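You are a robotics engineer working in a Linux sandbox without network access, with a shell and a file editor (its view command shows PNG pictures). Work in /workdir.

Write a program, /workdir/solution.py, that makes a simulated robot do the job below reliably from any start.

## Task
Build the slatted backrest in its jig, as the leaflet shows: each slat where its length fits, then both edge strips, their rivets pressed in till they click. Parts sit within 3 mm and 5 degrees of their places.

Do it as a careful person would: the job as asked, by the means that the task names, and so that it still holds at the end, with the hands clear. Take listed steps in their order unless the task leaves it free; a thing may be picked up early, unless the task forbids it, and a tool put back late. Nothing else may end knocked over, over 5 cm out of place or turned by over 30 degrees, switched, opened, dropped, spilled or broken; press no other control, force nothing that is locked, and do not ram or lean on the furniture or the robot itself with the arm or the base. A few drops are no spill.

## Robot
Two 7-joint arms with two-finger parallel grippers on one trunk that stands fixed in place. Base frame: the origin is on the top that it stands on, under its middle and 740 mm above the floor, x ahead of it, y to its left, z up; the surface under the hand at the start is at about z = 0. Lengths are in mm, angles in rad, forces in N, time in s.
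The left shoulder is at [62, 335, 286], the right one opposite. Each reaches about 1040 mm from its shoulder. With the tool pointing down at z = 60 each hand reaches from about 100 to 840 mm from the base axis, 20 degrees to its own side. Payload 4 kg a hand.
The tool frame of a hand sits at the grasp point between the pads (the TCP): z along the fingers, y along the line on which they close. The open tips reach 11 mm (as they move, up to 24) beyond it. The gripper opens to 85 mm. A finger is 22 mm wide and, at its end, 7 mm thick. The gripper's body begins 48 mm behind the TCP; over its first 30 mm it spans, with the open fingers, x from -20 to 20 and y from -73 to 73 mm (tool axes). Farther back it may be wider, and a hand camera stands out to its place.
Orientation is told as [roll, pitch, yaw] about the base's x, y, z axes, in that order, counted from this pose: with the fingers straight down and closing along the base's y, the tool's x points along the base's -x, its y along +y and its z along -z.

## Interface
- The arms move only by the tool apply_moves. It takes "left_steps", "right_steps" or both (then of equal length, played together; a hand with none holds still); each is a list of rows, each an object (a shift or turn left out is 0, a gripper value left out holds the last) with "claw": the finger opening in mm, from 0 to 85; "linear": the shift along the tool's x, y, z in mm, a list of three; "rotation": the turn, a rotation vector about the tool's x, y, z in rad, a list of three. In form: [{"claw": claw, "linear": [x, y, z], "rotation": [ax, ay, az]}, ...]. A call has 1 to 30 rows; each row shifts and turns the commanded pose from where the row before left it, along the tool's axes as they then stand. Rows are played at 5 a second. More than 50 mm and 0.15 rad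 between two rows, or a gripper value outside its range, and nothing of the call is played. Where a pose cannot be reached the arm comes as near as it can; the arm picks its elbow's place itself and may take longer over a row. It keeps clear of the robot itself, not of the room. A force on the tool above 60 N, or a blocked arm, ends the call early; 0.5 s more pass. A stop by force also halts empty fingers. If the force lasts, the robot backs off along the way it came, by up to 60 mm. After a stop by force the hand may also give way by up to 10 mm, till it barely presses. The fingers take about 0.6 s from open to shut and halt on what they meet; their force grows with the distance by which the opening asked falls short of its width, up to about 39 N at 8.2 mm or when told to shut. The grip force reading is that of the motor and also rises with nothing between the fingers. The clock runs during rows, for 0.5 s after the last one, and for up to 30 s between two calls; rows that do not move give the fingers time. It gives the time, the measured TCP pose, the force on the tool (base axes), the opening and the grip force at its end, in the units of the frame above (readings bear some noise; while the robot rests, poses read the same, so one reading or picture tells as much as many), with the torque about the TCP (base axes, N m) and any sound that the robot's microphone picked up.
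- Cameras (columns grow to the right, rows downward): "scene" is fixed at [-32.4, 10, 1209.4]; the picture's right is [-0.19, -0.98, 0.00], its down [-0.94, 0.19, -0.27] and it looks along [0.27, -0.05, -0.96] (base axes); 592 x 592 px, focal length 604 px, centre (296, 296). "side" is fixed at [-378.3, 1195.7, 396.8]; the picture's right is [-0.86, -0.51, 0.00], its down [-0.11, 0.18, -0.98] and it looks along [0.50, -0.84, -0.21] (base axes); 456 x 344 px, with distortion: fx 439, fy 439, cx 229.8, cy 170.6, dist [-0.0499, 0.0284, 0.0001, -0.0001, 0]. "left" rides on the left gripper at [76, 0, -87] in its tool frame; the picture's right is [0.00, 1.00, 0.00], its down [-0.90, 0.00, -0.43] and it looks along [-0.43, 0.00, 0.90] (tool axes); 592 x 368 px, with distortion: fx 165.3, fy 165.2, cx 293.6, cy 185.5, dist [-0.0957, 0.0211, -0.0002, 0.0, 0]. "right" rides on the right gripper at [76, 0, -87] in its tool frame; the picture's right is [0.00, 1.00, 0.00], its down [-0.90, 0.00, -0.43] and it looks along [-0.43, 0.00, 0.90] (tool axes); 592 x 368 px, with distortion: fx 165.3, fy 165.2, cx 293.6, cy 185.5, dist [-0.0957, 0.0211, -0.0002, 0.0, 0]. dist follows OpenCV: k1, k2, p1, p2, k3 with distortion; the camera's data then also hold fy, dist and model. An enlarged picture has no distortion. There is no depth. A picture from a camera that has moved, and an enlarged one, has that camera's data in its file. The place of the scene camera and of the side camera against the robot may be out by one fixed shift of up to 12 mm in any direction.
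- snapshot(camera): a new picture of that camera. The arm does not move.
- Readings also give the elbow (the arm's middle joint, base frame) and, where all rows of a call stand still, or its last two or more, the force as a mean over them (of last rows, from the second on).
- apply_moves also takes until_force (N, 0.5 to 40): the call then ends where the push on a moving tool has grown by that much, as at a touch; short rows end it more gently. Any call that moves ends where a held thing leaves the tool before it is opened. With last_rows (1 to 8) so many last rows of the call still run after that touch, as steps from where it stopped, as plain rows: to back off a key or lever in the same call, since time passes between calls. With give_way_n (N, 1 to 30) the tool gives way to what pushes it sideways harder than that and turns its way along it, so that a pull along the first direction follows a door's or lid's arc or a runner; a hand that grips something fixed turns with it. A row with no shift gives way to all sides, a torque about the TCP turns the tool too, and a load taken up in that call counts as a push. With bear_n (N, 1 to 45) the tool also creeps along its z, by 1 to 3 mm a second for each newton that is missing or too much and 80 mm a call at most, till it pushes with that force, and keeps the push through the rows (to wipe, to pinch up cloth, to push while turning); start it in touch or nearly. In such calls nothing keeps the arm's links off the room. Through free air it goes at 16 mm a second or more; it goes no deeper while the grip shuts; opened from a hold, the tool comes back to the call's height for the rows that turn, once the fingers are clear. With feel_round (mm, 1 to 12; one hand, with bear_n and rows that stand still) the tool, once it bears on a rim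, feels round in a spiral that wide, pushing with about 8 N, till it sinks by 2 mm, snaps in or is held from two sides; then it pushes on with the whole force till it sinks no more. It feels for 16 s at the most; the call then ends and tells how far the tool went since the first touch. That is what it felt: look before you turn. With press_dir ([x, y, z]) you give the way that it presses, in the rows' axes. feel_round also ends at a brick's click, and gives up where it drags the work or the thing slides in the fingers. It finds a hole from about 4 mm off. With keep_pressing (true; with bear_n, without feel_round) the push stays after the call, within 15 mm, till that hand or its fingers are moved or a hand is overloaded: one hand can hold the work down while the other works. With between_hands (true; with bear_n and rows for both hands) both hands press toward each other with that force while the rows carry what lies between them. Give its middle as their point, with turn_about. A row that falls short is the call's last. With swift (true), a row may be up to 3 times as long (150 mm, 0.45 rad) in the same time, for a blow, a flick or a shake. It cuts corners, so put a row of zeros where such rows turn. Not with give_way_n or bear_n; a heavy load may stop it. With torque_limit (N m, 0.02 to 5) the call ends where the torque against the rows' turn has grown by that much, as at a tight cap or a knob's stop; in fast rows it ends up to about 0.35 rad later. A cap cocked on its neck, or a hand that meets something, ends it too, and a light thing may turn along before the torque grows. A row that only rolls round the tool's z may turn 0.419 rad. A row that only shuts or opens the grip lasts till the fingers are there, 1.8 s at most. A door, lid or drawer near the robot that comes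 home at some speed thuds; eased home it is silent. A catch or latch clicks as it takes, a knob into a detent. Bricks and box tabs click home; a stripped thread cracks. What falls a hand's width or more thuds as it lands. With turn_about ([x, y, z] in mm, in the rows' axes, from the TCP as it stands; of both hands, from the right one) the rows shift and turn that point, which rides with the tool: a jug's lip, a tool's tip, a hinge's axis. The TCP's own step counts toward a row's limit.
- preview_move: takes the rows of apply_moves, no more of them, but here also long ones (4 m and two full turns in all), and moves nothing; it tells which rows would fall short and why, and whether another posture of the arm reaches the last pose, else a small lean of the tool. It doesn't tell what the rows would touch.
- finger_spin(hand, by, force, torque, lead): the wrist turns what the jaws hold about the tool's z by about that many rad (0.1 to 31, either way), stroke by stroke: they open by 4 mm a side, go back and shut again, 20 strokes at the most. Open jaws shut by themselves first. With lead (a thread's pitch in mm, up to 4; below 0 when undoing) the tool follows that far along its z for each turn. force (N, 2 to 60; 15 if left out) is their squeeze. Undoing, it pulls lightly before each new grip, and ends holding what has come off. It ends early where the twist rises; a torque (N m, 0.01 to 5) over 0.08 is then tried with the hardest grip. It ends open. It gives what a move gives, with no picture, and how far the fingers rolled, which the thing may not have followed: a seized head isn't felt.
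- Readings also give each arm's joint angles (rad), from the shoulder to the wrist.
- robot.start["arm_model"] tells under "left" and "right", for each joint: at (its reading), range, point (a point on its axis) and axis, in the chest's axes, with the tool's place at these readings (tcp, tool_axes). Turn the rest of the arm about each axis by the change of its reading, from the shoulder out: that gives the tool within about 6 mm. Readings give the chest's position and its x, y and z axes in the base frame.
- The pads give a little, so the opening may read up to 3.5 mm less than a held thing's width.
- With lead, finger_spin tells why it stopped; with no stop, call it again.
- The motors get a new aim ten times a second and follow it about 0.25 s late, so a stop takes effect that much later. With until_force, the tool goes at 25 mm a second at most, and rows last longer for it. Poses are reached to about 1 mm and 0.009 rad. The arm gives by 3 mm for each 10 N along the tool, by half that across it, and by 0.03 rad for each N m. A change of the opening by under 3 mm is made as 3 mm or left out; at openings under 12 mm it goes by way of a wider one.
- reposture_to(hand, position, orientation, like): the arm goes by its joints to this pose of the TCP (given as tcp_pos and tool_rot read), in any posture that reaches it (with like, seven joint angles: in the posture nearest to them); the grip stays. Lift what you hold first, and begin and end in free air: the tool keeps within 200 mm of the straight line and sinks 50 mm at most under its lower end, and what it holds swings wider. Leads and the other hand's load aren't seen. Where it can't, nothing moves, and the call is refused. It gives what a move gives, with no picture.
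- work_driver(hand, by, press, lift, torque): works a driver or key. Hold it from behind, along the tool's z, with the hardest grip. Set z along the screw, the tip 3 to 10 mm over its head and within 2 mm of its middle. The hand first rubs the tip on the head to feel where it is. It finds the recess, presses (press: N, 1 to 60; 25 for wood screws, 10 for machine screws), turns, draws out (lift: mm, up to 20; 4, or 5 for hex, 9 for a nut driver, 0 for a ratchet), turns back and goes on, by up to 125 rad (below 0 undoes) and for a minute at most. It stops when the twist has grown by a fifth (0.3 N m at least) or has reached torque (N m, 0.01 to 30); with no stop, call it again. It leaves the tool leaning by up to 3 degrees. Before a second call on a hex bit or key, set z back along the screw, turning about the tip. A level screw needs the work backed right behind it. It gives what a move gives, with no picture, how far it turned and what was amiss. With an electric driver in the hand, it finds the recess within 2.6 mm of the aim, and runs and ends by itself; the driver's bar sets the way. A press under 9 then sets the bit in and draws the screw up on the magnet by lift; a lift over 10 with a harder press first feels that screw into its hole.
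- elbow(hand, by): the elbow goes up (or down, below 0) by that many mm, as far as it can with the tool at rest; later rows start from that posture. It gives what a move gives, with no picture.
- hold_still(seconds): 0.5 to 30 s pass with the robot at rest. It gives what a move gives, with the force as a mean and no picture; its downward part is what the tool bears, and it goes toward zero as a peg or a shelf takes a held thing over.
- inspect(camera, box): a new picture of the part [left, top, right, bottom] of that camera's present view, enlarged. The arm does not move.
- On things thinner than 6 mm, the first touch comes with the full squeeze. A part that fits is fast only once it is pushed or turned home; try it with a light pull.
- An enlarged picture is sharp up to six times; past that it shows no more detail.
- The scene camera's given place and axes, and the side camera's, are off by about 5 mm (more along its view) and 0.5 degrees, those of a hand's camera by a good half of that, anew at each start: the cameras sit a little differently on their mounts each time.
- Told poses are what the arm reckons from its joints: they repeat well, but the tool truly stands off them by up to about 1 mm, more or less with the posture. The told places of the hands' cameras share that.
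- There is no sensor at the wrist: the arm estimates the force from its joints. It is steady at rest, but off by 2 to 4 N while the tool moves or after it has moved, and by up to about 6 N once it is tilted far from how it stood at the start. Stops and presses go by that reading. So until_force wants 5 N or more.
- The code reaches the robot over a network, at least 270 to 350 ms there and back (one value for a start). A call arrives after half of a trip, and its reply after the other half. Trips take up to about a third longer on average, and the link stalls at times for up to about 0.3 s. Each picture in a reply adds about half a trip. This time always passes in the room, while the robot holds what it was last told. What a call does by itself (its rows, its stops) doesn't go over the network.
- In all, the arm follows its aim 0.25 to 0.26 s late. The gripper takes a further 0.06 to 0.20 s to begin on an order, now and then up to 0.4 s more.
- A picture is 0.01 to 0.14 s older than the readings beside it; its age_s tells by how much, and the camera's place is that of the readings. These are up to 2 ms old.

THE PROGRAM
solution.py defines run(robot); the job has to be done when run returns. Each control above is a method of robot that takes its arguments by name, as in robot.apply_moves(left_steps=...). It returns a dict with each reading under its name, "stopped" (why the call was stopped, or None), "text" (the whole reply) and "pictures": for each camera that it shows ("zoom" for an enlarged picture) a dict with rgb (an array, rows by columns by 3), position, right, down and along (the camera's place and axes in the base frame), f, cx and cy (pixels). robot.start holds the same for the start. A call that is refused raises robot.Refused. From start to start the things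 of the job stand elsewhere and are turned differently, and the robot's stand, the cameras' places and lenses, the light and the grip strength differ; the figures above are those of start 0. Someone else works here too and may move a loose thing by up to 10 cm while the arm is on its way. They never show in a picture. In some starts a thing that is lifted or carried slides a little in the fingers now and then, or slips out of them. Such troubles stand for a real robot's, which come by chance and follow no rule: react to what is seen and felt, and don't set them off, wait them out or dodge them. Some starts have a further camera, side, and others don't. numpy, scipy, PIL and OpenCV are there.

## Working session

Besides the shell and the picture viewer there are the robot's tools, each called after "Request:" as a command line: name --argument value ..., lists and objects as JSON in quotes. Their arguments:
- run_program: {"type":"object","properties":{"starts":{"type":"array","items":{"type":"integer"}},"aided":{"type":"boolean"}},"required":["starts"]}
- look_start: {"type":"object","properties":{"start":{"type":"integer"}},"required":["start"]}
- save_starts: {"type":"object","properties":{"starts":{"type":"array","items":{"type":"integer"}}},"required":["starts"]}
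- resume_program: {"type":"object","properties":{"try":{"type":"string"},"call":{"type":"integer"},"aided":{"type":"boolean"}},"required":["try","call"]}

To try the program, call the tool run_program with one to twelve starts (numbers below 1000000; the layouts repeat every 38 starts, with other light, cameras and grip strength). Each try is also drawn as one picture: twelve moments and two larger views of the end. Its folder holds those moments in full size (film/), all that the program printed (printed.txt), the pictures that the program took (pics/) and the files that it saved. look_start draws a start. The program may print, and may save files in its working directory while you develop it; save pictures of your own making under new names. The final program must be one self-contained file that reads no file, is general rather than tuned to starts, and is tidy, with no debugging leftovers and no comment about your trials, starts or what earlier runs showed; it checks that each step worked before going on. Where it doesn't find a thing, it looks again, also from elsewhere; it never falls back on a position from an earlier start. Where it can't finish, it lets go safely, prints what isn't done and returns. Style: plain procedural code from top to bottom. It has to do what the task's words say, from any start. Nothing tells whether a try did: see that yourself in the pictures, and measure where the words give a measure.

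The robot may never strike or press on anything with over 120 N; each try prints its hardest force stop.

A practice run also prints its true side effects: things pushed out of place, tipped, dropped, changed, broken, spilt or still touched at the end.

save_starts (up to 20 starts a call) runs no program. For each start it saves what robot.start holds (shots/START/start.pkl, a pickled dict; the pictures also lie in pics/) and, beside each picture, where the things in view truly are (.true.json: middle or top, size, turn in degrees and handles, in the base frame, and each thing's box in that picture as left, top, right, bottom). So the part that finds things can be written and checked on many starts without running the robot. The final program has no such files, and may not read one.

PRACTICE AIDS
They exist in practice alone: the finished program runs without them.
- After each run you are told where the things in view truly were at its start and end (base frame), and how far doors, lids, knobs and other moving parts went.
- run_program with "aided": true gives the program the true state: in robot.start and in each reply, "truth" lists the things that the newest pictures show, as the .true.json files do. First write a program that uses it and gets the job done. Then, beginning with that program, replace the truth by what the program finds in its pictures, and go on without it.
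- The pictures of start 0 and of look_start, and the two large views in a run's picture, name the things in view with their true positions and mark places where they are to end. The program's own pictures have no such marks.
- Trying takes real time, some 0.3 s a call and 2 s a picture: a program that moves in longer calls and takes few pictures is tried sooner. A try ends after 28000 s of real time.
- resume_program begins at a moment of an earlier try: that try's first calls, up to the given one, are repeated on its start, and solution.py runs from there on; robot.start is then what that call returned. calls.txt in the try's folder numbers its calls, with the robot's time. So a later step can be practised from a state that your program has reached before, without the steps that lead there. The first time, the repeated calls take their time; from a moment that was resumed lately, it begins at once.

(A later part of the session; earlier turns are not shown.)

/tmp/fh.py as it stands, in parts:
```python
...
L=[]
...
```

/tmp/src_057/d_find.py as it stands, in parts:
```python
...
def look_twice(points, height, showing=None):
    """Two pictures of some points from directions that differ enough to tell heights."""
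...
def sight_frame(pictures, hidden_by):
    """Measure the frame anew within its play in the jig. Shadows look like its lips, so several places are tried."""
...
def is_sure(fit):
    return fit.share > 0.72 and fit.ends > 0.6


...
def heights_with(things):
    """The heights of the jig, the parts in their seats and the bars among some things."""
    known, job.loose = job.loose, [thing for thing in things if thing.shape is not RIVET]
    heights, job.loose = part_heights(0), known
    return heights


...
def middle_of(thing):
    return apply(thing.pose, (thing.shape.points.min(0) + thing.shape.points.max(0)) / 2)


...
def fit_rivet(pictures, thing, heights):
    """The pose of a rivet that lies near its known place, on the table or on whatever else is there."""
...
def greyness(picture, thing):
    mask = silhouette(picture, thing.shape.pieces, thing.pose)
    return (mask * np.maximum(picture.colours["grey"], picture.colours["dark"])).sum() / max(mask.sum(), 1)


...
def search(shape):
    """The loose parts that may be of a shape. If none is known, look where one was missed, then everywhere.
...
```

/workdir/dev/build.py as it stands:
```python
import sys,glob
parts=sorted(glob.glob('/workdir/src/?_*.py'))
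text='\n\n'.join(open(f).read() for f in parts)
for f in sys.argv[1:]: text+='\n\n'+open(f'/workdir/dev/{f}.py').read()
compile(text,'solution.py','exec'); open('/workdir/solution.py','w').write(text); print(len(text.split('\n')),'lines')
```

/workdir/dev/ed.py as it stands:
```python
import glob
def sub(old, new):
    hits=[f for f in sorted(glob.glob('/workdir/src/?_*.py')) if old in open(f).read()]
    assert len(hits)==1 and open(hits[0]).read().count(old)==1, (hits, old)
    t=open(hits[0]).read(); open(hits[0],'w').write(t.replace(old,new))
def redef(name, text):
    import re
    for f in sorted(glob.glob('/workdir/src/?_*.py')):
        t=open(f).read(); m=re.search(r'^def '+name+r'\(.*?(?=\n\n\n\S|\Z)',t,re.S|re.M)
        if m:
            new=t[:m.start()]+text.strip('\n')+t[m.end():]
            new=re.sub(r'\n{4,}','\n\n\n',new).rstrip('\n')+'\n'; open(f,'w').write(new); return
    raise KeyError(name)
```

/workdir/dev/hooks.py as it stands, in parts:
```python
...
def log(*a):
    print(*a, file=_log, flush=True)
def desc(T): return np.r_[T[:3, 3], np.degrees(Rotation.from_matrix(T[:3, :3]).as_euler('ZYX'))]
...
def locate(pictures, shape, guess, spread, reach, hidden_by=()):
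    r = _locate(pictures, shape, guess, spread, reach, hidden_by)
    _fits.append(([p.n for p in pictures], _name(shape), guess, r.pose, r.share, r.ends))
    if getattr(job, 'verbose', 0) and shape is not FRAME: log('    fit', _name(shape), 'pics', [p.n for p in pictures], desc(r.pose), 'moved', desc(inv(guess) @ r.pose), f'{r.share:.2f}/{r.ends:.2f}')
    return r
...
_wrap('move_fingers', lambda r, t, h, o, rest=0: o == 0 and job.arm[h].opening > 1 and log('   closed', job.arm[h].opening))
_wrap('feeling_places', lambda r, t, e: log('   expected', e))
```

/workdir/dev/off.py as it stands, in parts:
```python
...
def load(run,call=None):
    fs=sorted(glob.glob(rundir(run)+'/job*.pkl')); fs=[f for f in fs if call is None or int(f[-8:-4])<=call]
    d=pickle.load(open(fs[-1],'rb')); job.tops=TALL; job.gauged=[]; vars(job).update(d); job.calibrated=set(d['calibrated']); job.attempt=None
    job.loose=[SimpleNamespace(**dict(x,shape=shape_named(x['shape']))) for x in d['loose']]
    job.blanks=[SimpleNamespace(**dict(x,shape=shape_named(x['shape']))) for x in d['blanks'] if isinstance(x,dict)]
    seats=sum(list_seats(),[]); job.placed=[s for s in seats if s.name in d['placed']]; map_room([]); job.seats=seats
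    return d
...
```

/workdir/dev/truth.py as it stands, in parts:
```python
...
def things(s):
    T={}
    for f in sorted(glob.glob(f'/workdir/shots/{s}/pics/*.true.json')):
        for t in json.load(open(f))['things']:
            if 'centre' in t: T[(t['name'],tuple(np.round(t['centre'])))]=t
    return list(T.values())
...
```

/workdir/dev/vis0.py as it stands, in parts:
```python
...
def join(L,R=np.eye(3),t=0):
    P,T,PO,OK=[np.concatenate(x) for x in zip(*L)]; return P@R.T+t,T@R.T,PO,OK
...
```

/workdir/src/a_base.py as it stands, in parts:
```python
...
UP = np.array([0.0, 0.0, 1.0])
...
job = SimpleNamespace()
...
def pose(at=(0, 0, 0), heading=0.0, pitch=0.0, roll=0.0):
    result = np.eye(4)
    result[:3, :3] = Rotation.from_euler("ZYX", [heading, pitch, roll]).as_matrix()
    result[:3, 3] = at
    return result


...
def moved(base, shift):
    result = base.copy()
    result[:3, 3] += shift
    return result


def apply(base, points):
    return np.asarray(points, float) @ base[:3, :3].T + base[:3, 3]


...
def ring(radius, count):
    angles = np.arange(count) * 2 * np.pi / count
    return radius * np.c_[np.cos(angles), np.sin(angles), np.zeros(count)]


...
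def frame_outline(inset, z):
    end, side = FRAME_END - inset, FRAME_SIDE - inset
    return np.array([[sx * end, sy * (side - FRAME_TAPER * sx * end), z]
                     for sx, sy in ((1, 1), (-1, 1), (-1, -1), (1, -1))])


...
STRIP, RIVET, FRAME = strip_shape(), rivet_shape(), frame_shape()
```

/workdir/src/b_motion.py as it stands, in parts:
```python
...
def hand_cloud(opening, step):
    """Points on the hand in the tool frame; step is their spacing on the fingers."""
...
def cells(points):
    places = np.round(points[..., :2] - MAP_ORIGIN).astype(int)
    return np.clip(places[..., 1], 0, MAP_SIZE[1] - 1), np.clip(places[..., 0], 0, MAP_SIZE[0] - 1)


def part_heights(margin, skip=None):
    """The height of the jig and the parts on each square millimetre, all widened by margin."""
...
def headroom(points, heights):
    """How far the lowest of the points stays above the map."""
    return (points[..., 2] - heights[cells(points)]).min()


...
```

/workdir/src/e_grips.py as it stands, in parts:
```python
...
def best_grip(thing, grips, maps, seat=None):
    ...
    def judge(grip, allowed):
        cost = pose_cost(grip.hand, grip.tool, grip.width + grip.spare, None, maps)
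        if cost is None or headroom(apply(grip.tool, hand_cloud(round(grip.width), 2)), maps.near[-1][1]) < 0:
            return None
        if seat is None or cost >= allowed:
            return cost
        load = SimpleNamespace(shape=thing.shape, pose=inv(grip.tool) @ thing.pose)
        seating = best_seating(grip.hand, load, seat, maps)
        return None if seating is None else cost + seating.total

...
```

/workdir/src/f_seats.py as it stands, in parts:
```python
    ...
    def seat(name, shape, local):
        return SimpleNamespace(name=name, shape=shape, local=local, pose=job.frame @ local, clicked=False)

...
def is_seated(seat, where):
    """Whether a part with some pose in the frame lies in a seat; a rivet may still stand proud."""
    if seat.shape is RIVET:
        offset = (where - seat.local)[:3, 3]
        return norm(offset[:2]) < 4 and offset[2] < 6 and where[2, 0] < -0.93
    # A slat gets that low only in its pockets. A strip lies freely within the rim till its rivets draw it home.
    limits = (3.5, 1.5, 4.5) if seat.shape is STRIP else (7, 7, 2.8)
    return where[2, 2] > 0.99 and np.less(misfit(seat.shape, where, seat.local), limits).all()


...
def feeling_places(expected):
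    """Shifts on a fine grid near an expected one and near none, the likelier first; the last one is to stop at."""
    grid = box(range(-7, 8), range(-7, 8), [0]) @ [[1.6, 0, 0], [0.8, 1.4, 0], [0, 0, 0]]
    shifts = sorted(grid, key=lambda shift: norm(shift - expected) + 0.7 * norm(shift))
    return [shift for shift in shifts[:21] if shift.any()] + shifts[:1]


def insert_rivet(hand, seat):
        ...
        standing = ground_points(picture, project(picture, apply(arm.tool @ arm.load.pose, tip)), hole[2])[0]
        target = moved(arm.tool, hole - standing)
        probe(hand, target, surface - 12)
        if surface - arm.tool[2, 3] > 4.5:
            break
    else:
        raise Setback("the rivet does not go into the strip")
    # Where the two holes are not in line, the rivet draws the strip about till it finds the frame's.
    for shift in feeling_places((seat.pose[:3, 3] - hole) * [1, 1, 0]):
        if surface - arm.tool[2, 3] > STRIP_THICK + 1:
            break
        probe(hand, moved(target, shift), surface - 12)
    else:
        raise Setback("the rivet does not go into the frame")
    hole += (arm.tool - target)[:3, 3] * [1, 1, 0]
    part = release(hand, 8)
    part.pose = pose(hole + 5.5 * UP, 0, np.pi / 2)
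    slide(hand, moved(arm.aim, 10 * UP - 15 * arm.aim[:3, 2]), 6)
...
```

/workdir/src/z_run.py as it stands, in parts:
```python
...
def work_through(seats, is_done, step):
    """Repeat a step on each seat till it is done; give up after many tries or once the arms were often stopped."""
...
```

```bash
cd /workdir; cat > /tmp/e2.py <<'EOF'
exec(open('/workdir/dev/ed.py').read())
sub('''        if cost is None or headroom(apply(grip.tool, hand_cloud(round(grip.width), 2)), maps.near[-1][1]) < 0:
            return None
        if seat is None or cost >= allowed:
            return cost
''', '''        if cost is None or seat is None or cost >= allowed:
            return cost
''')
sub("limits = (3.5, 1.5, 4.5) if seat.shape is STRIP else (7, 7, 2.8)", "limits = (6.5, 3.2, 4.5) if seat.shape is STRIP else (7, 7, 2.8)")
EOF
python /tmp/e2.py; sed -n '/^def locate_near/,/^def same_colour/p' src/c_vision.py
cat > dev/y1.py <<'EOF'
# test: strict strip limits once, to see the width check at work
_is_seated = is_seated
def is_seated(seat, where):
    if seat.name == 'strip 1' and not _events: return False
    return _is_seated(seat, where)
EOF
python dev/resume.py 057_start238 415; python dev/build.py hooks _state y1
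```

```text
def locate_near(pictures, shape, guess, spread, hidden_by=()):
    """Locate a shape that may lie some millimetres beside a guess, as when another camera has measured it."""
    fits = []
    for shift in (0 * UP, *ring(2.5, 6), *ring(5, 10)):
        fits.append(locate(pictures, shape, moved(guess, shift), spread, 3, hidden_by))
        if min(fits[-1].share, fits[-1].best_end) > 0.85:
            break
    return max(fits, key=lambda fit: fit.share + 0.5 * fit.best_end)


def match_ends(pictures, fit, spread, hidden_by=()):
    """A bar's fit with just one end on an edge may be stuck on a shadow; try it further along for a sure one."""
    if fit.ends > 0.5:
        return fit
    others = (locate(pictures, fit.shape, fit.pose @ pose((shift, 0, 0)), spread, 3, hidden_by)
              for shift in (-4, 4, -8, 8))
    return next(filter(is_sure, others), fit)


def same_colour(shape, things):
resume at call 414
14725 bytes; placed ['slat 1', 'slat 2', 'slat 3', 'slat 4', 'slat 5', 'slat 6', 'slat 7', 'strip 2']
2297 lines
```

Request:
resume_program --try "057_start238" --call 414

```text
start 238: the program ran to its end; ended at 1436 s after 378 calls; force stops 0; side effects: none; picture: runs/058_start238/film.png
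truly, at the start (base frame, mm): back slat middle [356.0, 210.0, 14.0], turned 0.0 degrees; back slat middle [356.0, 256.0, 14.0], turned 1.0 degrees; back slat middle [358.0, 309.0, 14.0], turned -2.0 degrees; back slat middle [457.0, 372.0, 14.0], turned -9.0 degrees; back slat middle [367.0, -287.0, 14.0], turned 3.0 degrees; back slat middle [375.0, -335.0, 14.0], turned 0.0 degrees; back slat middle [375.0, -386.0, 14.0], turned -174.0 degrees; edge strip middle [234.0, 454.0, 4.0], turned -93.0 degrees; edge strip middle [252.0, -438.0, 4.0], turned -90.0 degrees; push rivet middle [198.0, -242.0, 8.0], turned -137.0 degrees; push rivet middle [414.0, -510.0, 8.0], turned -67.0 degrees; push rivet middle [118.0, -63.0, 8.0], turned -172.0 degrees; push rivet middle [196.0, -8.0, 8.0], turned -41.0 degrees; leaflet middle [641.0, 70.0, 133.0], turned -88.0 degrees; backrest frame middle [361.0, -15.0, 19.0], turned -90.0 degrees
truly, at the end (base frame, mm): back slat middle [362.0, -15.0, 30.0], turned -90.0 degrees; back slat middle [277.0, -15.0, 30.0], turned -90.0 degrees; back slat middle [418.0, -15.0, 30.0], turned -90.0 degrees; back slat middle [334.0, -15.0, 30.0], turned -90.0 degrees; back slat middle [446.0, -16.0, 30.0], turned 90.0 degrees; back slat middle [306.0, -15.0, 30.0], turned 90.0 degrees; back slat middle [390.0, -15.0, 30.0], turned -90.0 degrees; edge strip middle [362.0, 110.0, 28.0], turned -100.0 degrees; edge strip middle [361.0, -140.0, 28.0], turned -80.0 degrees; push rivet middle [473.0, -122.0, 28.0], turned -26.0 degrees; push rivet middle [251.0, 129.0, 28.0], turned -125.0 degrees; push rivet middle [473.0, 91.0, 28.0], turned -72.0 degrees; push rivet middle [250.0, -159.0, 28.0], turned 177.0 degrees; arm pad middle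 [326.0, 520.0, 14.0], turned -90.0 degrees; cross screwdriver middle [500.0, 627.0, 101.0], turned -90.0 degrees; pad plate middle [356.0, 605.0, 6.0], turned -90.0 degrees
The backrest is built.
events strip 1: the fingers hold more than the ; rivet 1: does not lie where it was seen; rivet 1: the fingers found nothing clicks 4 1121 s real 77 cpu
```

```bash
cd /workdir; grep -v "^  part\|^    fit\|^   frame\|^ look" runs/058_start238/log.txt | cut -c1-170 | head -120
```

```text
== strip 1 pic 145 call 415 t 659.7
examined strip [ 357.53 -140.14   24.5     9.27    0.01   -1.79] 0.95/0.85 cpu 1.1
   closed 27.5
!! take Setback: the fingers hold more than the part pic 152 t 709.8
!!!! strip 1 the fingers hold more than the part pic 152 t 709.8
== strip 1 pic 152 call 438 t 711.0
examined strip [ 356.6  -141.09   24.62    9.32    0.03    2.17] 0.79/0.75 cpu 2.2
   misfit [2.38 0.72 0.4 ] [-2.38 -0.71  0.33  0.    0.03  2.17]
   misfit [2.19 0.74 0.05] [-2.19 -0.73 -0.23  0.    0.13  1.47]
   misfit [0.08 0.58 0.04] [ 0.08  0.03  0.03 -0.26 -0.   -0.88]
reviewed []
== rivet 1 pic 159 call 453 t 740.1
!! examine Setback: the part does not lie where it was seen pic 161 t 747.3
!!!! rivet 1 the part does not lie where it was seen pic 161 t 747.3
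== rivet 1 pic 161 call 457 t 747.3
examined rivet [409.29  85.96  26.97 154.62  57.39  10.2 ] 0.71/1.00 cpu 6.0
gauged [405.98  87.53  21.25] t 805.8
== rivet 1 pic 171 call 477 t 805.8
  plan right [array([460.,  34., 274., 135.,   0., 180.]), array([460.,  34., 124., 135.,   0., 180.])] 0.1
examined rivet [387.33  90.85  28.74 -30.34 -57.31   0.29] 0.74/1.00 cpu 5.6
!! take Setback: the fingers found nothing pic 174 t 846.5
!!!! rivet 1 the fingers found nothing pic 174 t 846.5
== rivet 1 pic 174 call 494 t 847.6
examined rivet [ 201.89 -248.23    7.92  113.69   -3.44   -0.25] 0.98/1.00 cpu 1.2
   closed 15.7
took rivet left cost 2.6/2.6 [ 201.16 -236.05   26.28  -88.81  -17.19  180.  ] open 17.2+11 width 15.7 39.0 t 879.6
  plan left [array([ 356.,  163.,   90., -120.,    0., -180.]), array([405., 240.,  65., -90., -34., 180.])] 0.2
set down left cost 5.4/6.1 [405.   240.    26.8  -90.   -34.38 180.  ] open 0.0+0 [405.9  222.5   12.5  112.98  12.57   6.36] cpu 3.0 t 899.7
== rivet 1 pic 179 call 519 t 899.7
examined rivet [403.54 227.48   8.31  99.82  17.9    0.7 ] 0.99/1.00 cpu 1.2
   closed 14.4
took rivet right cost 0.9/1.0 [405.89 213.93  25.38  99.82 -44.1  180.  ] open 14.9+11 width 14.4 38.9 t 933.6
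  plan right [array([388., -68., 130.,  39.,   0., 180.]), array([ 480., -130.,   79.,  -45.,   28.,  180.])] 0.3
   reply 955.0 ["stopped in row 8 (right hand): the force on the tool changed by as much as was asked; the commanded pose now lies on the row's line, as far along as the 
   touch True [ 482.  -125.3   70.5] [ 1.4  0.7 -0.6]
   reply 966.0 ["stopped in row 12 (right hand): the force on the tool changed by as much as was asked; the commanded pose now lies on the row's line, as far along as the
   touch True [ 478.9 -132.1   62.5] [ 1.4 -0.6 -0.8]
   expected [2.66 0.63 0.  ]
   touch False [ 479.7 -131.7   58.8] [2.6 2.9 0.9]
== rivet 2 pic 186 call 562 t 978.9
  plan left [array([257., 507., 340.,  42.,   0., 180.]), array([ 186.,  -26.,  110., -158.,    0., -180.])] 0.1
examined rivet [115.77 -57.08   7.87 -62.95  -2.52  -0.38] 1.00/1.00 cpu 1.4
   closed 14.8
took rivet left cost 1.0/1.0 [ 115.52  -56.59   26.68  -62.95    0.   -180.  ] open 14.9+11 width 14.8 39.0 t 1013.0
  plan left [array([404.,  90.,  90.,  15.,   0., 180.]), array([435., 300.,  66.,  90.,  20., 180.])] 0.1
set down left cost 4.2/4.6 [435.   300.    27.2   90.    20.05 180.  ] open 0.0+0 [435.11 293.72   9.33  90.1   17.36  -0.38] cpu 7.5 t 1034.1
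== rivet 2 pic 189 call 584 t 1034.1
examined rivet [ 200.14   -5.26    7.89 -149.4    -2.77    0.08] 0.99/1.00 cpu 1.1
  plan left [array([360., 170., 130.,  48.,   0., 180.]), array([194.,  -7.,  63.,   8.,   0., 180.])] 0.1
   closed 15.7
took rivet left cost 2.3/2.3 [193.64  -6.67  27.     8.1    0.   180.  ] open 17.2+11 width 15.7 39.4 t 1062.3
  plan left [array([328., 120.,  90., -38.,   0., 180.]), array([ 345.,  240.,   65.,  -90.,   -9., -180.])] 0.1
set down left cost 4.2/4.8 [ 345.    240.     26.19  -90.     -8.59 -180.  ] open 0.0+0 [345.65 230.72   8.07 112.65   5.13   3.17] cpu 2.3 t 1082.6
== rivet 2 pic 192 call 604 t 1082.6
examined rivet [344.61 233.17   8.3  102.29  17.12  -0.8 ] 0.98/1.00 cpu 1.1
   closed 14.4
took rivet right cost 1.1/1.3 [347.33 220.69  26.11 102.29 -40.88 180.  ] open 14.9+11 width 14.4 38.7 t 1111.4
  plan right [array([359., -36., 130.,  64.,   0., 180.]), array([ 240., -148.,   78.,  134.,   32.,  180.])] 0.4
   reply 1138.4 ["stopped in row 8 (right hand): the force on the tool changed by as much as was asked; the commanded pose now lies on the row's line, as far along as the
   touch True [ 248.1 -148.1   70.5] [ 1.4 -0.5 -0.3]
   reply 1146.1 ["stopped in row 13 (right hand): the force on the tool changed by as much as was asked; the commanded pose now lies on the row's line, as far along as th
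   touch True [ 240.4 -151.2   62.4] [ 2.2 -0.2  0.1]
   expected [3.04 2.32 0.  ]
   touch False [ 242.4 -149.8   58.7] [ 1.5 -0.8 -0.7]
== rivet 3 pic 199 call 648 t 1158.0
examined rivet [434.51 294.7    8.31  88.97  17.4   -0.13] 0.99/1.00 cpu 1.0
  plan right [array([179.,  73.,  90.,  97.,   0., 180.]), array([434., 282.,  64.,  89., -41., 180.])] 0.1
   closed 14.4
took rivet right cost 1.1/1.4 [434.28 282.02  26.18  88.97 -40.6  180.  ] open 14.9+11 width 14.4 39.1 t 1187.5
  plan right [array([342., -19., 130.,  48.,   0., 180.]), array([476.,  78.,  78., -75.,  32., 180.])] 0.3
   reply 1205.6 ["stopped in row 8 (right hand): the force on the tool changed by as much as was asked; the commanded pose now lies on the row's line, as far along as the
   touch True [468.2  78.8  69.1] [ 1.3 -0.3 -0.4]
   touch False [475.2  78.8  58.6] [ 0.3 -0.5  1.4]
   expected [0.68 0.12 0.  ]
== rivet 4 pic 206 call 677 t 1216.4
  plan right [array([ 386., -425.,  130., -106.,    0., -180.]), array([ 439., -440.,  110., -113.,    0.,  180.])] 0.1
examined rivet [ 407.93 -514.29    7.9    41.97   -3.12   -0.38] 1.00/1.00 cpu 1.1
   closed 14.8
took rivet right cost 1.0/1.0 [ 407.52 -514.66   26.7    41.97    0.    180.  ] open 14.9+11 width 14.8 38.2 t 1246.5
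  plan right [array([ 555., -240.,   76.,  -30.,   20.,  180.]), array([ 555., -240.,   66.,  -30.,   20.,  180.])] 0.1
set down right cost 3.8/3.8 [ 555.   -240.     27.2   -30.     20.05  180.  ] open 0.0+0 [ 549.32 -236.84    9.04  -29.83   16.76   -0.26] cpu 2.2 t 1263.2
== rivet 4 pic 209 call 697 t 1263.2
examined rivet [ 549.04 -237.23    8.31  -30.03   17.64   -0.32] 1.00/1.00 cpu 1.1
  plan left [array([301., -14., 130.,  -2.,   0., 180.]), array([ 539., -231.,   65.,  -30.,  -32.,  180.])] 1.2
   closed 14.4
took rivet left cost 1.2/1.4 [ 538.92 -231.38   26.75  -30.03  -32.36  180.  ] open 14.9+11 width 14.4 39.1 t 1294.3
  plan left [array([298., -16., 130., -55.,   0., 180.]), array([ 244.,  118.,   77., -121.,   40., -180.])] 0.2
   reply 1314.7 ["stopped in row 10 (left hand): the force on the tool changed by as much as was asked; the commanded pose now lies on the row's line, as far along as the
   touch True [248.8 113.1  67.7] [ 1.5  0.1 -0.7]
   reply 1325.9 ["stopped in row 12 (left hand): the force on the tool changed by as much as was asked; the commanded pose now lies on the row's line, as far along as the
   touch True [243.4 117.6  57.7] [ 2.6 -0.1  0.7]
   expected [1.38 0.89 0.  ]
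== press rivet 1 pic 216 call 737 t 1329.0
  plan left [array([343.,  20., 220., -48.,   0., 180.]), array([ 472., -121.,   74.,    0.,    0.,  180.])] 0.1
   reply 1344.2 ["stopped in row 14 (left hand): the force on the tool changed by as much as was asked; the commanded pose now lies on the row's line, as far along as the
   touch True [ 472.2 -122.    65.3] [-1.4  1.  -0.1]
   reply 1354.7 ['heard: snap']
pressed rivet 1 left cost 0.0/0.0 [ 471.84 -121.46   65.09    0.      0.    180.  ] open 0.0+0 t 1356.5
== press rivet 2 pic 216 call 752 t 1356.5
   reply 1367.4 ["stopped in row 14 (left hand): the force on the tool changed by as much as was asked; the commanded pose now lies on the row's line, as far along as the
   touch True [ 249.9 -158.6   65.4] [0.6 0.4 2.4]
   reply 1377.7 ['heard: snap']
pressed rivet 2 left cost 0.0/0.0 [ 249.6  -157.86   65.09   45.      0.    180.  ] open 0.0+0 t 1379.6
== press rivet 3 pic 216 call 765 t 1379.6
   reply 1389.2 ["stopped in row 14 (left hand): the force on the tool changed by as much as was asked; the commanded pose now lies on the row's line, as far along as the
   touch True [473.7  90.3  65.3] [-0.7  0.1  1.6]
   reply 1397.0 ['heard: snap']
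pressed rivet 3 left cost 0.0/0.0 [473.18  90.74  65.09  45.     0.   180.  ] open 0.0+0 t 1398.9
== press rivet 4 pic 216 call 776 t 1398.9
  plan right [array([ 400., -330.,  340.,    0.,    0.,  180.]), array([251., 130.,  74.,   0.,   0., 180.])] 0.1
   reply 1419.4 ["stopped in row 14 (right hand): the force on the tool changed by as much as was asked; the commanded pose now lies on the row's line, as far along as th
   touch True [251.4 130.4  65.6] [1.7 0.6 0.1]
   reply 1427.1 ['heard: snap']
pressed rivet 4 right cost 0.0/0.0 [251.42 129.93  65.09   0.     0.   180.  ] open 0.0+0 t 1428.9
```

```bash
cd /workdir; python - <<'EOF'
import glob,re
for d in sorted(glob.glob('/workdir/runs/0[345][0-9]_start*')):
    try: L=open(d+'/log.txt').read().split('\n')
    except: continue
    for i,l in enumerate(L):
        m=re.match(r'examined rivet \[(.*)\] (\S+)/(\S+)',l)
        if m and float(m.group(2))<0.88:
            nxt=[x for x in L[i+1:i+40] if x.startswith(('took','!!!!','gauged','=='))][:1]
            print(d[-12:],' '.join('%.0f'%float(v) for v in m.group(1).split()),m.group(2),'|',(nxt or [''])[0][:48], re.findall(r'width (\S+)',(nxt or [''])[0]))
EOF
```

```text
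/033_start43 249 695 8 -163 -6 -0 0.76 | !!!! rivet 4 no hand gets a grip on the part pic []
/033_start45 472 -122 39 66 -84 -66 0.81 | took rivet left cost 1.0/1.0 [ 472.39 -121.62    ['15.1']
/033_start45 250 130 40 -66 86 -66 0.86 | == press rivet 1 pic 215 call 876 t 1713.7 []
/046_start74 350 -215 8 134 -1 -0 0.85 | took rivet left cost 3.6/4.2 [ 346.23 -214.      ['15.1']
047_start119 446 -105 33 -153 -8 0 0.70 | took rivet left cost 4.4/4.4 [ 440.57 -109.09    ['6.7']
054_start158 383 -38 49 -81 -84 81 0.75 | took rivet left cost 1.4/1.4 [383.24 -37.43  68. ['14.8']
058_start238 409 86 27 155 57 10 0.71 | gauged [405.98  87.53  21.25] t 805.8 []
058_start238 387 91 29 -30 -57 0 0.74 | !!!! rivet 1 the fingers found nothing pic 174 t []
```

```bash
cd /workdir; sed -n '/^def heights_with/,/^def nearest_first/p;/^def rivet_patches/,/^def forget/p;/^def is_sure/,/^def quality/p' src/d_find.py; cat > /tmp/pen.py <<'EOF'
exec(open('/workdir/dev/off.py').read())
for d in sorted(glob.glob('/workdir/runs/0[345][0-9]_start*')):
    run=d.split('/')[-1]; call=None
    if not glob.glob(d+'/job*.pkl'): continue
    for l in open(d+'/log.txt'):
        m=re.match(r'== (\w+ \d) pic \d+ call (\d+)',l)
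        if m: call=int(m.group(2))
        m=re.match(r'examined rivet \[(.*)\] (\S+)/(\S+)',l)
        if m and call:
            v=np.array(m.group(1).split(),float)
            if v[2]<11: continue
            try: load(run,call)
            except Exception as e: continue
            job.loose=[x for x in job.loose if x.shape is not RIVET and is_sure(x)]
            H=part_heights(0); T=pose(v[:3],*np.radians(v[3:])); P=apply(T,RIVET.points); dz=H[cells(P)]-P[:,2]; Ph=apply(T,RIVET.pieces[0]); dh=H[cells(Ph)]-Ph[:,2]
            print(run,v.round(),m.group(2),'buried %.2f head %.2f'%((dz>2).mean(),(dh>2).mean()))
EOF
python /tmp/pen.py
```

```text
def is_sure(fit):
    return fit.share > 0.72 and fit.ends > 0.6


def quality(fit):
def heights_with(things):
    """The heights of the jig, the parts in their seats and the bars among some things."""
    known, job.loose = job.loose, [thing for thing in things if thing.shape is not RIVET]
    heights, job.loose = part_heights(0), known
    return heights


def nearest_first(pictures, find):
def rivet_patches(picture, known):
    """Dark patches of a rivet's size that have table, wood or the backrest all round them."""
    scale = picture.f / (picture.told[2, 3] - 8)
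    bars = [silhouette(picture, thing.shape.pieces, thing.pose) for thing in job.placed if thing.shape is not RIVET]
    frame = silhouette(picture, [np.vstack(FRAME.rails)] if bars else FRAME.rails, job.frame, 1 + 2 * scale)
    mask = 1 - frame + frame * cv2.erode(np.max([0 * frame] + bars, 0), disc(2 * scale))
    mask &= (picture.colours["dark"] > 0.5) & uncovered(picture, known)
    found = patches(picture, cv2.morphologyEx(mask, cv2.MORPH_CLOSE, disc(max(1, scale))), 8, 4.8)
    covered = frame | (1 - uncovered(picture, known))
    backdrop = np.maximum(picture.colours["table"] + picture.colours["wood"], 0.7 * covered).astype(np.float32)
    for patch in found:
        patch.surround = sample(backdrop, project(picture, patch.centre + ring(22, 24))[None]).mean()
        place = project(picture, patch.centre)
        if sample(frame, place[None, None], False)[0, 0]:
            patch.centre = ground_points(picture, place, FRAME_HEIGHT + 14)[0]
    return [patch for patch in found if 7 < patch.length < 38 and 5 < patch.width < 27 and patch.surround > 0.55
            and job.room[cells(patch.centre)] < TALL]


def forget(thing):
033_start43 [ 472. -121.   36.  -91.   86.  -91.] 0.99 buried 0.21 head 0.00
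033_start43 [ 251. -161.   42.   85.   82.   85.] 0.99 buried 0.21 head 0.00
033_start43 [472.  91.  36.  19.  87.  19.] 0.95 buried 0.21 head 0.00
033_start45 [ 472. -122.   39.   66.  -84.  -66.] 0.81 buried 0.00 head 0.00
033_start45 [ 518.  225.   18. -100.  -83.   64.] 1.00 buried 0.00 head 0.00
033_start45 [250. 130.  40. -66.  86. -66.] 0.86 buried 0.21 head 0.00
033_start46 [ 472. -121.   35.  146.   88.  146.] 0.98 buried 0.21 head 0.00
033_start46 [ 249. -159.   36. -124.   87. -124.] 0.99 buried 0.21 head 0.00
033_start46 [ 473.   92.   36. -166.   88. -166.] 0.92 buried 0.21 head 0.00
033_start46 [250. 128.  36. 171.  85. 171.] 0.96 buried 0.21 head 0.00
033_start47 [ 473. -122.   36. -116.   87. -116.] 1.00 buried 0.21 head 0.00
033_start47 [ 251. -159.   36.   39.   87.   39.] 1.00 buried 0.21 head 0.00
033_start47 [249. 129.  36. -23.  89. -23.] 0.96 buried 0.21 head 0.00
033_start49 [ 473. -121.   36. -150.   87. -150.] 0.97 buried 0.21 head 0.00
042_start53 [ 473. -222.   37.  146.   88.  146.] 1.00 buried 0.21 head 0.00
042_start57 [473.  93.  42. -91.  79. -91.] 0.98 buried 0.21 head 0.00
042_start61 [ 471. -122.   36.  133.   89.  133.] 0.99 buried 0.21 head 0.00
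046_start63 [ 473. -120.   36.   94.   87.   94.] 1.00 buried 0.21 head 0.00
046_start69 [ 472. -121.   37.  106.   88.  106.] 0.99 buried 0.21 head 0.00
046_start78 [ 473. -120.   36.  -82.   86.  -82.] 1.00 buried 0.21 head 0.00
047_start119 [ 446. -105.   33. -153.   -8.    0.] 0.70 buried 0.01 head 0.02
047_start141 [ 422. -572.   36.  -89.   88.  -89.] 1.00 buried 0.21 head 0.00
050_start163 [249. 130.  35.   4.  90.   4.] 0.95 buried 0.21 head 0.00
050_start174 [ 473. -121.   36.  101.   87.  101.] 1.00 buried 0.21 head 0.00
054_start158 [383. -38.  49. -81. -84.  81.] 0.75 buried 0.00 head 0.00
054_start164 [ 485. -263.   15.  131.  -89. -131.] 0.94 buried 0.00 head 0.00
054_start179 [ 423. -572.   36.   39.   88.   39.] 1.00 buried 0.21 head 0.00
057_start229 [250.  21.  41. -14. -87.  14.] 0.92 buried 0.00 head 0.00
058_start238 [409.  86.  27. 155.  57.  10.] 0.71 buried 0.30 head 0.17
058_start238 [387.  91.  29. -30. -57.   0.] 0.74 buried 0.26 head 0.37
```

```bash
cd /workdir; sed -i 's/            if v\[2\]<11: continue/            if v[2]>=11 or run[:3]<"046": continue/; s/^            print(run,v.round()/            if (dh>2).mean()>0: print(run,v.round()/' /tmp/pen.py; timeout 550 python /tmp/pen.py
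```

```text
046_start64 [ 334. -220.    8.  -14.   -1.    0.] 0.95 buried 0.01 head 0.02
046_start66 [ 228. -247.    8.   87.   17.    1.] 0.93 buried 0.01 head 0.02
046_start78 [ 309. -221.    8.   61.   17.   -2.] 0.99 buried 0.08 head 0.12
050_start175 [ 322. -219.    8.  164.   -2.   -0.] 0.92 buried 0.02 head 0.03
050_start178 [ 334. -219.    8.  -15.   -0.   -0.] 0.94 buried 0.01 head 0.02
057_start230 [ 310. -221.    8.   61.   17.    0.] 0.99 buried 0.08 head 0.12
057_start233 [ 435. -236.    8.   49.   17.    1.] 0.99 buried 0.02 head 0.03
```

```bash
cd /workdir; cat > /tmp/e3.py <<'EOF'
exec(open('/workdir/dev/ed.py').read())
redef('examine_rivet', '''
def examine_rivet(thing, others):
    """Fit a rivet to two close pictures. A shadow may fit as well, but then the head would lie inside other things."""
    pictures, heights = look_twice(middle_of(thing) + ring(22, 4), 190), heights_with(others)
    fit = fit_rivet(pictures, thing, heights)
    head = apply(fit.pose, RIVET.pieces[0])
    buried = np.mean(heights[cells(head)] > head[:, 2] + 2)
    return fit if fit.share > 0.7 and fit.share - buried > 0.66 and greyness(pictures[0], fit) > 0.45 else None
''')
EOF
python /tmp/e3.py; python dev/resume.py 057_start229 767; python dev/build.py hooks _state; awk 'length>120' src/*.py; grep -n "^== rivet\|^!!!!" runs/057_start229/log.txt | head -30
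```

```text
resume at call 767
8270 bytes; placed ['slat 1', 'slat 2', 'slat 3', 'slat 4', 'slat 5', 'slat 6', 'slat 7', 'strip 1', 'strip 2', 'rivet 1', 'rivet 2', 'rivet 3']
2293 lines
142:!!!! slat 4 the part slipped out of the fingers pic 56 t 294.6
346:!!!! slat 7 the part slipped out of the fingers pic 115 t 667.9
488:== rivet 1 pic 156 call 498 t 872.9
496:== rivet 1 pic 159 call 517 t 913.4
560:== rivet 2 pic 166 call 557 t 990.1
568:== rivet 2 pic 169 call 575 t 1031.6
576:== rivet 2 pic 172 call 592 t 1062.4
638:== rivet 3 pic 179 call 625 t 1123.4
646:== rivet 3 pic 182 call 643 t 1164.6
710:== rivet 4 pic 189 call 672 t 1227.9
718:== rivet 4 pic 192 call 689 t 1262.6
778:!!!! rivet 4 the part slipped out of the fingers pic 198 t 1322.1
779:== rivet 4 pic 198 call 722 t 1322.1
791:== rivet 4 pic 203 call 746 t 1374.2
800:== rivet 4 pic 206 call 767 t 1423.1
888:!!!! rivet 4 the rivet does not go into the frame pic 212 t 1576.6
891:== rivet 4 pic 212 call 884 t 1595.9
899:!!!! rivet 4 the part slipped out of the fingers pic 215 t 1616.0
900:== rivet 4 pic 215 call 897 t 1616.0
910:== rivet 4 pic 220 call 920 t 1670.6
996:!!!! rivet 4 the rivet does not go into the frame pic 226 t 1803.0
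999:== rivet 4 pic 226 call 1029 t 1823.0
1114:!!!! rivet 4 the rivet does not go into the strip pic 235 t 1894.4
1119:== rivet 4 pic 235 call 1083 t 1905.1
1129:== rivet 4 pic 240 call 1108 t 1959.9
1215:!!!! rivet 4 the rivet does not go into the frame pic 246 t 2107.0
1218:== rivet 4 pic 246 call 1227 t 2128.9
1228:!!!! rivet 4 the part slipped out of the fingers pic 249 t 2156.1
```

Request:
resume_program --try "057_start229" --call 767

```text
start 229: the program ran to its end; ended at 1766 s after 222 calls; force stops 0; side effects: none; picture: runs/059_start229/film.png
truly, at the start (base frame, mm): back slat middle [344.0, 120.0, 14.0], turned -6.0 degrees; back slat middle [399.0, 171.0, 14.0], turned 0.0 degrees; back slat middle [341.0, 214.0, 14.0], turned 0.0 degrees; back slat middle [353.0, 264.0, 14.0], turned -2.0 degrees; back slat middle [361.0, -663.0, 14.0], turned 9.0 degrees; back slat middle [239.0, -406.0, 14.0], turned -10.0 degrees; back slat middle [318.0, -490.0, 14.0], turned -7.0 degrees; edge strip middle [377.0, 340.0, 4.0], turned 101.0 degrees; edge strip middle [376.0, -561.0, 4.0], turned -90.0 degrees; push rivet middle [412.0, -364.0, 8.0], turned -93.0 degrees; push rivet middle [149.0, -136.0, 8.0], turned -129.0 degrees; push rivet middle [146.0, -230.0, 8.0], turned 151.0 degrees; push rivet middle [185.0, -313.0, 8.0], turned -148.0 degrees; backrest frame middle [361.0, -115.0, 19.0], turned -90.0 degrees; leaflet middle [655.0, -111.0, 133.0], turned -90.0 degrees
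truly, at the end (base frame, mm): back slat middle [362.0, -115.0, 30.0], turned -90.0 degrees; back slat middle [278.0, -115.0, 30.0], turned -90.0 degrees; back slat middle [418.0, -115.0, 30.0], turned 90.0 degrees; back slat middle [334.0, -115.0, 30.0], turned -90.0 degrees; back slat middle [446.0, -115.0, 30.0], turned 90.0 degrees; back slat middle [306.0, -115.0, 30.0], turned 90.0 degrees; back slat middle [390.0, -115.0, 30.0], turned -90.0 degrees; edge strip middle [362.0, 9.0, 28.0], turned 80.0 degrees; edge strip middle [362.0, -240.0, 28.0], turned 100.0 degrees; push rivet middle [473.0, -221.0, 28.0], turned 34.0 degrees; push rivet middle [473.0, -9.0, 28.0], turned 78.0 degrees; push rivet middle [251.0, 29.0, 28.0], turned -153.0 degrees; push rivet middle [251.0, -259.0, 28.0], turned 57.0 degrees; arm pad middle [326.0, 420.0, 14.0], turned -90.0 degrees; cross screwdriver middle [500.0, 527.0, 101.0], turned -90.0 degrees; electric cross screwdriver middle [500.0, 612.0, 159.0], turned -90.0 degrees
truly, parts that move: way bar (green end pushed in: it drives in; red: o slides from -5 (shut) to 5 (open) mm: 5 at the start, 5 to 5 on the way, 5 at the end
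The backrest is built.
events rivet 4: the fingers hold more than the ; rivet 4: does not lie where it was seen; rivet 4: does not lie where it was seen; rivet 4: does not lie where it was seen; rivet 4: does not lie where it was seen clicks 4 782 s real 35 cpu
```

```bash
cd /workdir; grep -v "^   frame\|^ look\|^   reply" runs/059_start229/log.txt | cut -c1-170 | grep -v "^    fit rivet" | head -90
```

```text
== rivet 4 pic 206 call 768 t 1424.5
  plan left [array([ 479.,  258.,  129., -135.,    0., -180.]), array([ 479.,  258.,  119., -135.,    0., -180.])] 0.1
examined rivet [ 439.06  211.14    5.65 -104.    -81.34  103.96] 0.74/1.00 cpu 3.8
   closed 24.0
!! take Setback: the fingers hold more than the part pic 209 t 1451.4
!!!! rivet 4 the fingers hold more than the part pic 209 t 1451.4
== rivet 4 pic 209 call 784 t 1453.1
  part rivet [437.96 210.56   6.95  21.05   0.     0.  ] 0.5 0.0
  part rivet [405.21  23.45  34.05   1.8    0.     0.  ] 0.37 0.0
  part rivet [328.8   37.02  34.05 170.46   0.     0.  ] 0.36 0.0
  part rivet [302.32  41.76  34.05 173.14   0.     0.  ] 0.36 0.0
  part rivet [270.    46.78  34.05 172.08   0.     0.  ] 0.4 0.0
!! examine Setback: the part does not lie where it was seen pic 213 t 1465.4
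!!!! rivet 4 the part does not lie where it was seen pic 213 t 1465.4
== rivet 4 pic 213 call 792 t 1465.4
!! examine Setback: the part does not lie where it was seen pic 215 t 1474.5
!!!! rivet 4 the part does not lie where it was seen pic 215 t 1474.5
== rivet 4 pic 215 call 796 t 1474.5
!! examine Setback: the part does not lie where it was seen pic 217 t 1484.0
!!!! rivet 4 the part does not lie where it was seen pic 217 t 1484.0
== rivet 4 pic 217 call 800 t 1484.0
!! examine Setback: the part does not lie where it was seen pic 219 t 1493.9
!!!! rivet 4 the part does not lie where it was seen pic 219 t 1493.9
== rivet 4 pic 219 call 804 t 1493.9
examined rivet [437.35 210.43   8.3   35.11  16.98   1.5 ] 1.00/1.00 cpu 1.1
  plan left [array([400., 331., 340.,   0.,   0., 180.]), array([289., 462., 340.,  30.,   0., 180.])] 0.3
  plan right [array([ 400., -330.,  340.,   -0.,    0.,  180.]), array([428., 204., 110.,  35., -33., 180.]), array([428., 204.,  65.,  35., -33., 180.])] 0.2
   closed 14.4
took rivet right cost 1.2/2.0 [427.62 203.59  26.6   35.11 -33.02 180.  ] open 14.9+11 width 14.4 49.1 t 1531.9
  plan right [array([ 251.,   43.,  121.,   91.,   40., -180.]), array([ 251.,   43.,   76.,   91.,   40., -180.])] 0.2
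    fit strip pics [222] [360.76   7.66  23.74  -9.51   0.13  -0.04] moved [-1.23 -2.66  0.    0.22  0.13 -0.04] 0.95/0.92
    fit strip pics [223] [360.82   7.78  23.74  -9.61   0.09  -0.04] moved [-1.19 -2.53  0.    0.12  0.09 -0.04] 0.88/0.89
   touch True [256.3  40.6  67.1] [ 1.6 -1.4 -0.2]
    fit strip pics [224] [360.73   7.31  23.74  -9.47   0.04   0.02] moved [-1.19 -3.01  0.    0.26  0.04  0.02] 1.00/1.00
   touch True [249.4  38.3  58.8] [ 1.7 -0.6 -0.3]
   expected [1.77 3.27 0.  ]
   touch True [251.   39.7  58.8] [ 0.5 -1.3 -1.4]
   touch True [250.2  39.2  59. ] [ 1.1 -0.5 -1.2]
   touch True [249.6  40.1  58.8] [ 0.6 -1.4 -0.6]
   touch True [251.5  39.6  58.7] [ 1.6 -1.  -1.6]
   touch True [248.3  39.1  59. ] [ 1.8 -0.5 -1.3]
   touch True [249.3  42.   58.8] [ 1.7 -1.  -0.6]
   touch True [251.4  37.3  58.8] [ 0.4 -1.9 -1.6]
   touch True [252.3  40.6  58.9] [ 1.6 -2.3  0.3]
   touch True [251.7  42.1  58.7] [ 1.7 -0.5  0.4]
   touch True [247.4  40.5  58.8] [ 1.4 -1.2 -0.7]
   touch True [248.6  41.7  59.1] [-0.9 -0.4 -0.1]
   touch True [251.9  37.1  58.9] [-1.5 -0.6 -2.1]
   touch True [247.5  37.6  58.8] [ 2.6  0.9 -1.8]
   touch True [252.8  39.   58.8] [-4.6  0.2 -0.3]
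   touch True [249.9  36.5  58.8] [ 1.3 -1.  -2.4]
   touch True [251.   43.5  56.9] [ 0.9 -1.7 -0.2]
== press rivet 1 pic 226 call 941 t 1678.1
  plan right [array([ 473., -221.,   99.,    0.,    0.,  180.]), array([ 473., -221.,   74.,    0.,    0.,  180.])] 0.1
   touch True [ 473.5 -221.    64.7] [ 1.  -0.8  0.6]
pressed rivet 1 right cost 0.0/0.0 [ 473.14 -221.16   64.54    0.      0.    180.  ] open 0.0+0 t 1701.5
== press rivet 2 pic 226 call 955 t 1701.5
  plan left [array([400., 330., 340.,   0.,   0., 180.]), array([ 251., -259.,   74.,    0.,    0.,  180.])] 0.1
   touch True [ 250.8 -259.    65.4] [0.7 0.6 1.6]
pressed rivet 2 left cost 0.0/0.0 [ 251.1  -258.69   64.54    0.      0.    180.  ] open 0.0+0 t 1727.0
== press rivet 3 pic 226 call 968 t 1727.0
   touch True [473.9  -9.5  65.4] [0.3 0.5 0. ]
pressed rivet 3 left cost 0.0/0.0 [473.39  -8.96  64.54   0.     0.   180.  ] open 0.0+0 t 1744.2
== press rivet 4 pic 226 call 978 t 1744.2
   touch True [251.2  28.7  65.4] [0.7 0.8 1. ]
pressed rivet 4 left cost 0.0/0.0 [251.44  29.11  64.54   0.     0.   180.  ] open 0.0+0 t 1759.5
```

```bash
cd /workdir; cat > /tmp/e4.py <<'EOF'
exec(open('/workdir/dev/ed.py').read())
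redef('feeling_places', '')
sub('''    for shift in feeling_places((seat.pose[:3, 3] - hole) * [1, 1, 0]):
''', '''    expected = 0.8 * (seat.pose[:3, 3] - hole) * [1, 1, 0]
    for shift in expected + [0 * UP, *ring(1.6, 6), *ring(3.1, 12), 0 * UP]:
''')
EOF
python /tmp/e4.py; sed -i '/feeling_places/d' dev/hooks.py; sed -n '/^def probe/,/^def press_rivet/p' src/f_seats.py
cat > dev/y2.py <<'EOF'
# test: strips are laid well off their places
_lay_bar = lay_bar
def lay_bar(hand, seat, goal):
    if seat.shape is STRIP:
        sign = 1 if seat.name == 'strip 1' else -1
        goal = moved(goal, seat.local[:3, :3] @ [4.5 * sign, 2.0 if sign > 0 else 1.5, 0]); log('OFFSET', desc(goal))
    _lay_bar(hand, seat, goal)
EOF
grep -n "^== strip\|^== rivet 1" runs/057_start23[0-3]/log.txt
```

```text
def probe(hand, tool, floor):
    """Lift the tool a little, move it over the place of a pose and go down to a height or till it touches."""
    arm = job.arm[hand]
    rise(hand, 2.5)
    steer(hand, moved(tool, (arm.tool[2, 3] - tool[2, 3]) * UP))
    touch(hand, arm.aim[2, 3] - floor)


def insert_rivet(hand, seat):
    """Stand the rivet in the hand in its hole. A touch beside the hole shows where its tip truly is."""
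    arm, tip = job.arm[hand], np.array([HEAD_THICK / 2 + SHANK, 0, 0])
    for height in (15, 6):
        _, hole = sight_rivet(hand, seat)
        rivet = arm.tool @ arm.load.pose
        beside = 7 * unit(arm.tool[:3, 1] * [1, 1, 0])
        beside *= np.sign(beside @ (job.frame[:3, 3] - hole))
        upright = nudge(np.r_[0, 0, 0, np.cross(rivet[:3, 0], -UP)])
        steer(hand, pose(hole + beside + height * UP) @ upright @ pose(-apply(rivet, tip)) @ arm.tool)
    if not touch(hand, 12):
        raise Setback("the rivet's tip does not find the strip")
    surface = arm.tool[2, 3]
    for _ in range(4):
        picture, hole = sight_rivet(hand, seat)
        standing = ground_points(picture, project(picture, apply(arm.tool @ arm.load.pose, tip)), hole[2])[0]
        target = moved(arm.tool, hole - standing)
        probe(hand, target, surface - 12)
        if surface - arm.tool[2, 3] > 4.5:
            break
    else:
        raise Setback("the rivet does not go into the strip")
    # Where the two holes are not in line, the rivet draws the strip about till it finds the frame's.
    expected = 0.8 * (seat.pose[:3, 3] - hole) * [1, 1, 0]
    for shift in expected + [0 * UP, *ring(1.6, 6), *ring(3.1, 12), 0 * UP]:
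        if surface - arm.tool[2, 3] > STRIP_THICK + 1:
            break
        probe(hand, moved(target, shift), surface - 12)
    else:
        raise Setback("the rivet does not go into the frame")
    hole += (arm.tool - target)[:3, 3] * [1, 1, 0]
    part = release(hand, 8)
    part.pose = pose(hole + 5.5 * UP, 0, np.pi / 2)
    slide(hand, moved(arm.aim, 10 * UP - 15 * arm.aim[:3, 2]), 6)
    lift_clear(hand)
    if fit_in_hole([photograph(hand, hole + ring(25, 4))], hole).share < 0.8:
        raise Setback("the rivet does not stand in its hole")
    forget(part)


def press_rivet(seat):
runs/057_start230/log.txt:486:== strip 1 pic 137 call 373 t 612.9
runs/057_start230/log.txt:525:== strip 2 pic 147 call 401 t 648.9
runs/057_start230/log.txt:531:== strip 2 pic 149 call 416 t 677.6
runs/057_start230/log.txt:570:== strip 2 pic 162 call 451 t 723.7
runs/057_start230/log.txt:585:== rivet 1 pic 167 call 463 t 751.0
runs/057_start230/log.txt:593:== rivet 1 pic 170 call 483 t 790.0
runs/057_start231/log.txt:235:== strip 1 pic 88 call 261 t 443.7
runs/057_start231/log.txt:285:== strip 2 pic 102 call 295 t 486.0
runs/057_start231/log.txt:324:== rivet 1 pic 114 call 331 t 538.6
runs/057_start231/log.txt:331:== rivet 1 pic 117 call 352 t 590.1
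runs/057_start231/log.txt:339:== rivet 1 pic 120 call 372 t 626.2
runs/057_start232/log.txt:267:== strip 1 pic 97 call 281 t 459.9
runs/057_start232/log.txt:303:== strip 1 pic 107 call 309 t 497.3
runs/057_start232/log.txt:310:== strip 2 pic 110 call 316 t 513.8
runs/057_start232/log.txt:322:== strip 2 pic 118 call 333 t 559.3
runs/057_start232/log.txt:328:== strip 2 pic 120 call 348 t 595.0
runs/057_start232/log.txt:363:== strip 2 pic 133 call 384 t 649.2
runs/057_start232/log.txt:378:== rivet 1 pic 138 call 394 t 675.0
runs/057_start232/log.txt:385:== rivet 1 pic 141 call 412 t 707.4
runs/057_start233/log.txt:292:== strip 1 pic 106 call 314 t 536.8
runs/057_start233/log.txt:299:== strip 1 pic 108 call 326 t 557.0
runs/057_start233/log.txt:315:== strip 1 pic 112 call 348 t 595.3
runs/057_start233/log.txt:370:== strip 1 pic 129 call 396 t 660.2
runs/057_start233/log.txt:377:== strip 2 pic 132 call 402 t 673.9
runs/057_start233/log.txt:405:== rivet 1 pic 144 call 432 t 715.6
runs/057_start233/log.txt:412:== rivet 1 pic 147 call 448 t 755.1
runs/057_start233/log.txt:420:== rivet 1 pic 150 call 466 t 789.3
```

```bash
cd /workdir; cat > /tmp/e5.py <<'EOF'
exec(open('/workdir/dev/ed.py').read())
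redef('review', '''
def review(seats):
    """Look over bars that were put in their seats; any that is not seen there counts as missing again."""
    pictures = look_twice(apply(job.frame, ring(60, 4)), 300, apply(job.frame, frame_outline(-10, 0)))
    frame = sight_frame(pictures, job.placed)
    for seat in seats:
        fit = locate(pictures, seat.shape, frame @ seat.local, (2, 2, 2, 0.02, 0.01, 0.01), 3)
        # From so far off, heights are told less well.
        if fit.share < 0.5 or not is_seated(seat, moved(inv(frame) @ fit.pose, -1.2 * (seat.shape is not STRIP) * UP)):
            job.placed = [other for other in job.placed if other is not seat]
            job.missed_at = seat.pose[:3, 3]
''')
redef('lay_all', '''
def lay_all(seats):
    """Put bars in their seats and look them over; any that seems out of place is examined and, if so, laid again."""
    work_through(seats, is_filled, fill_seat)
    for _ in range(3):
        with contextlib.suppress(Setback):
            review(seats)
        if all(map(is_filled, seats)):
            break
        work_through(seats, is_filled, fill_seat)
    job.loose = [thing for thing in job.loose if thing.shape.colour != seats[0].shape.colour]
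''')
EOF
python /tmp/e5.py
python - <<'EOF'
import glob,re,numpy as np
rows=[]
for d in sorted(glob.glob('/workdir/runs/0[45][0-9]_start*')):
    if d.split('/')[-1][:3] not in ('046','047','050','054','057'): continue
    L=open(d+'/log.txt').read().split('\n')
    for i,l in enumerate(L):
        if l.startswith('reviewed'):
            j=i-1; k=[]
            while not L[j].startswith('   frame'):
                m=re.match(r'   misfit \[(.*?)\] \[(.*)\]',L[j])
                if m: k.append((('strip' in L[j-1]),float(m.group(1).split()[0]),float(m.group(1).split()[-1]),float(re.search(r'\] (\d\.\d\d)/',L[j-1]).group(1))))
                j-=1
            rows+=k
r=np.array(rows)
for s in (0,1):
    x=r[r[:,0]==s]; print('strip' if s else 'slat',len(x),'aside',np.percentile(x[:,1],[50,90,99,100]).round(2),'above',np.percentile(x[:,2],[0,50,90,99,100]).round(2),'share',np.percentile(x[:,3],[0,1,10,50]))
EOF
```

```text
slat 420 aside [0.39 0.67 1.15 1.91] above [-0.93  0.66  1.96  2.59  2.73] share [0.62 0.66 0.77 0.86]
strip 120 aside [0.86 1.36 2.2  2.79] above [-0.55  0.97  1.95  2.58  2.62] share [0.69   0.7076 0.83   0.93  ]
```

```bash
cd /workdir; cat > /tmp/e6.py <<'EOF'
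exec(open('/workdir/dev/ed.py').read())
sub('''        # From so far off, heights are told less well.
        if fit.share < 0.5 or not is_seated(seat, moved(inv(frame) @ fit.pose, -1.2 * (seat.shape is not STRIP) * UP)):
''','''        leeway = -UP  # From so far off, heights are told less well.
        if fit.share < 0.5 or not is_seated(seat, moved(inv(frame) @ fit.pose, leeway)):
''')
EOF
python /tmp/e6.py; python dev/resume.py 057_start231 261; python dev/build.py hooks _state y2
```

```text
resume at call 260
8429 bytes; placed ['slat 1', 'slat 2', 'slat 3', 'slat 4', 'slat 5', 'slat 6', 'slat 7']
2295 lines
```

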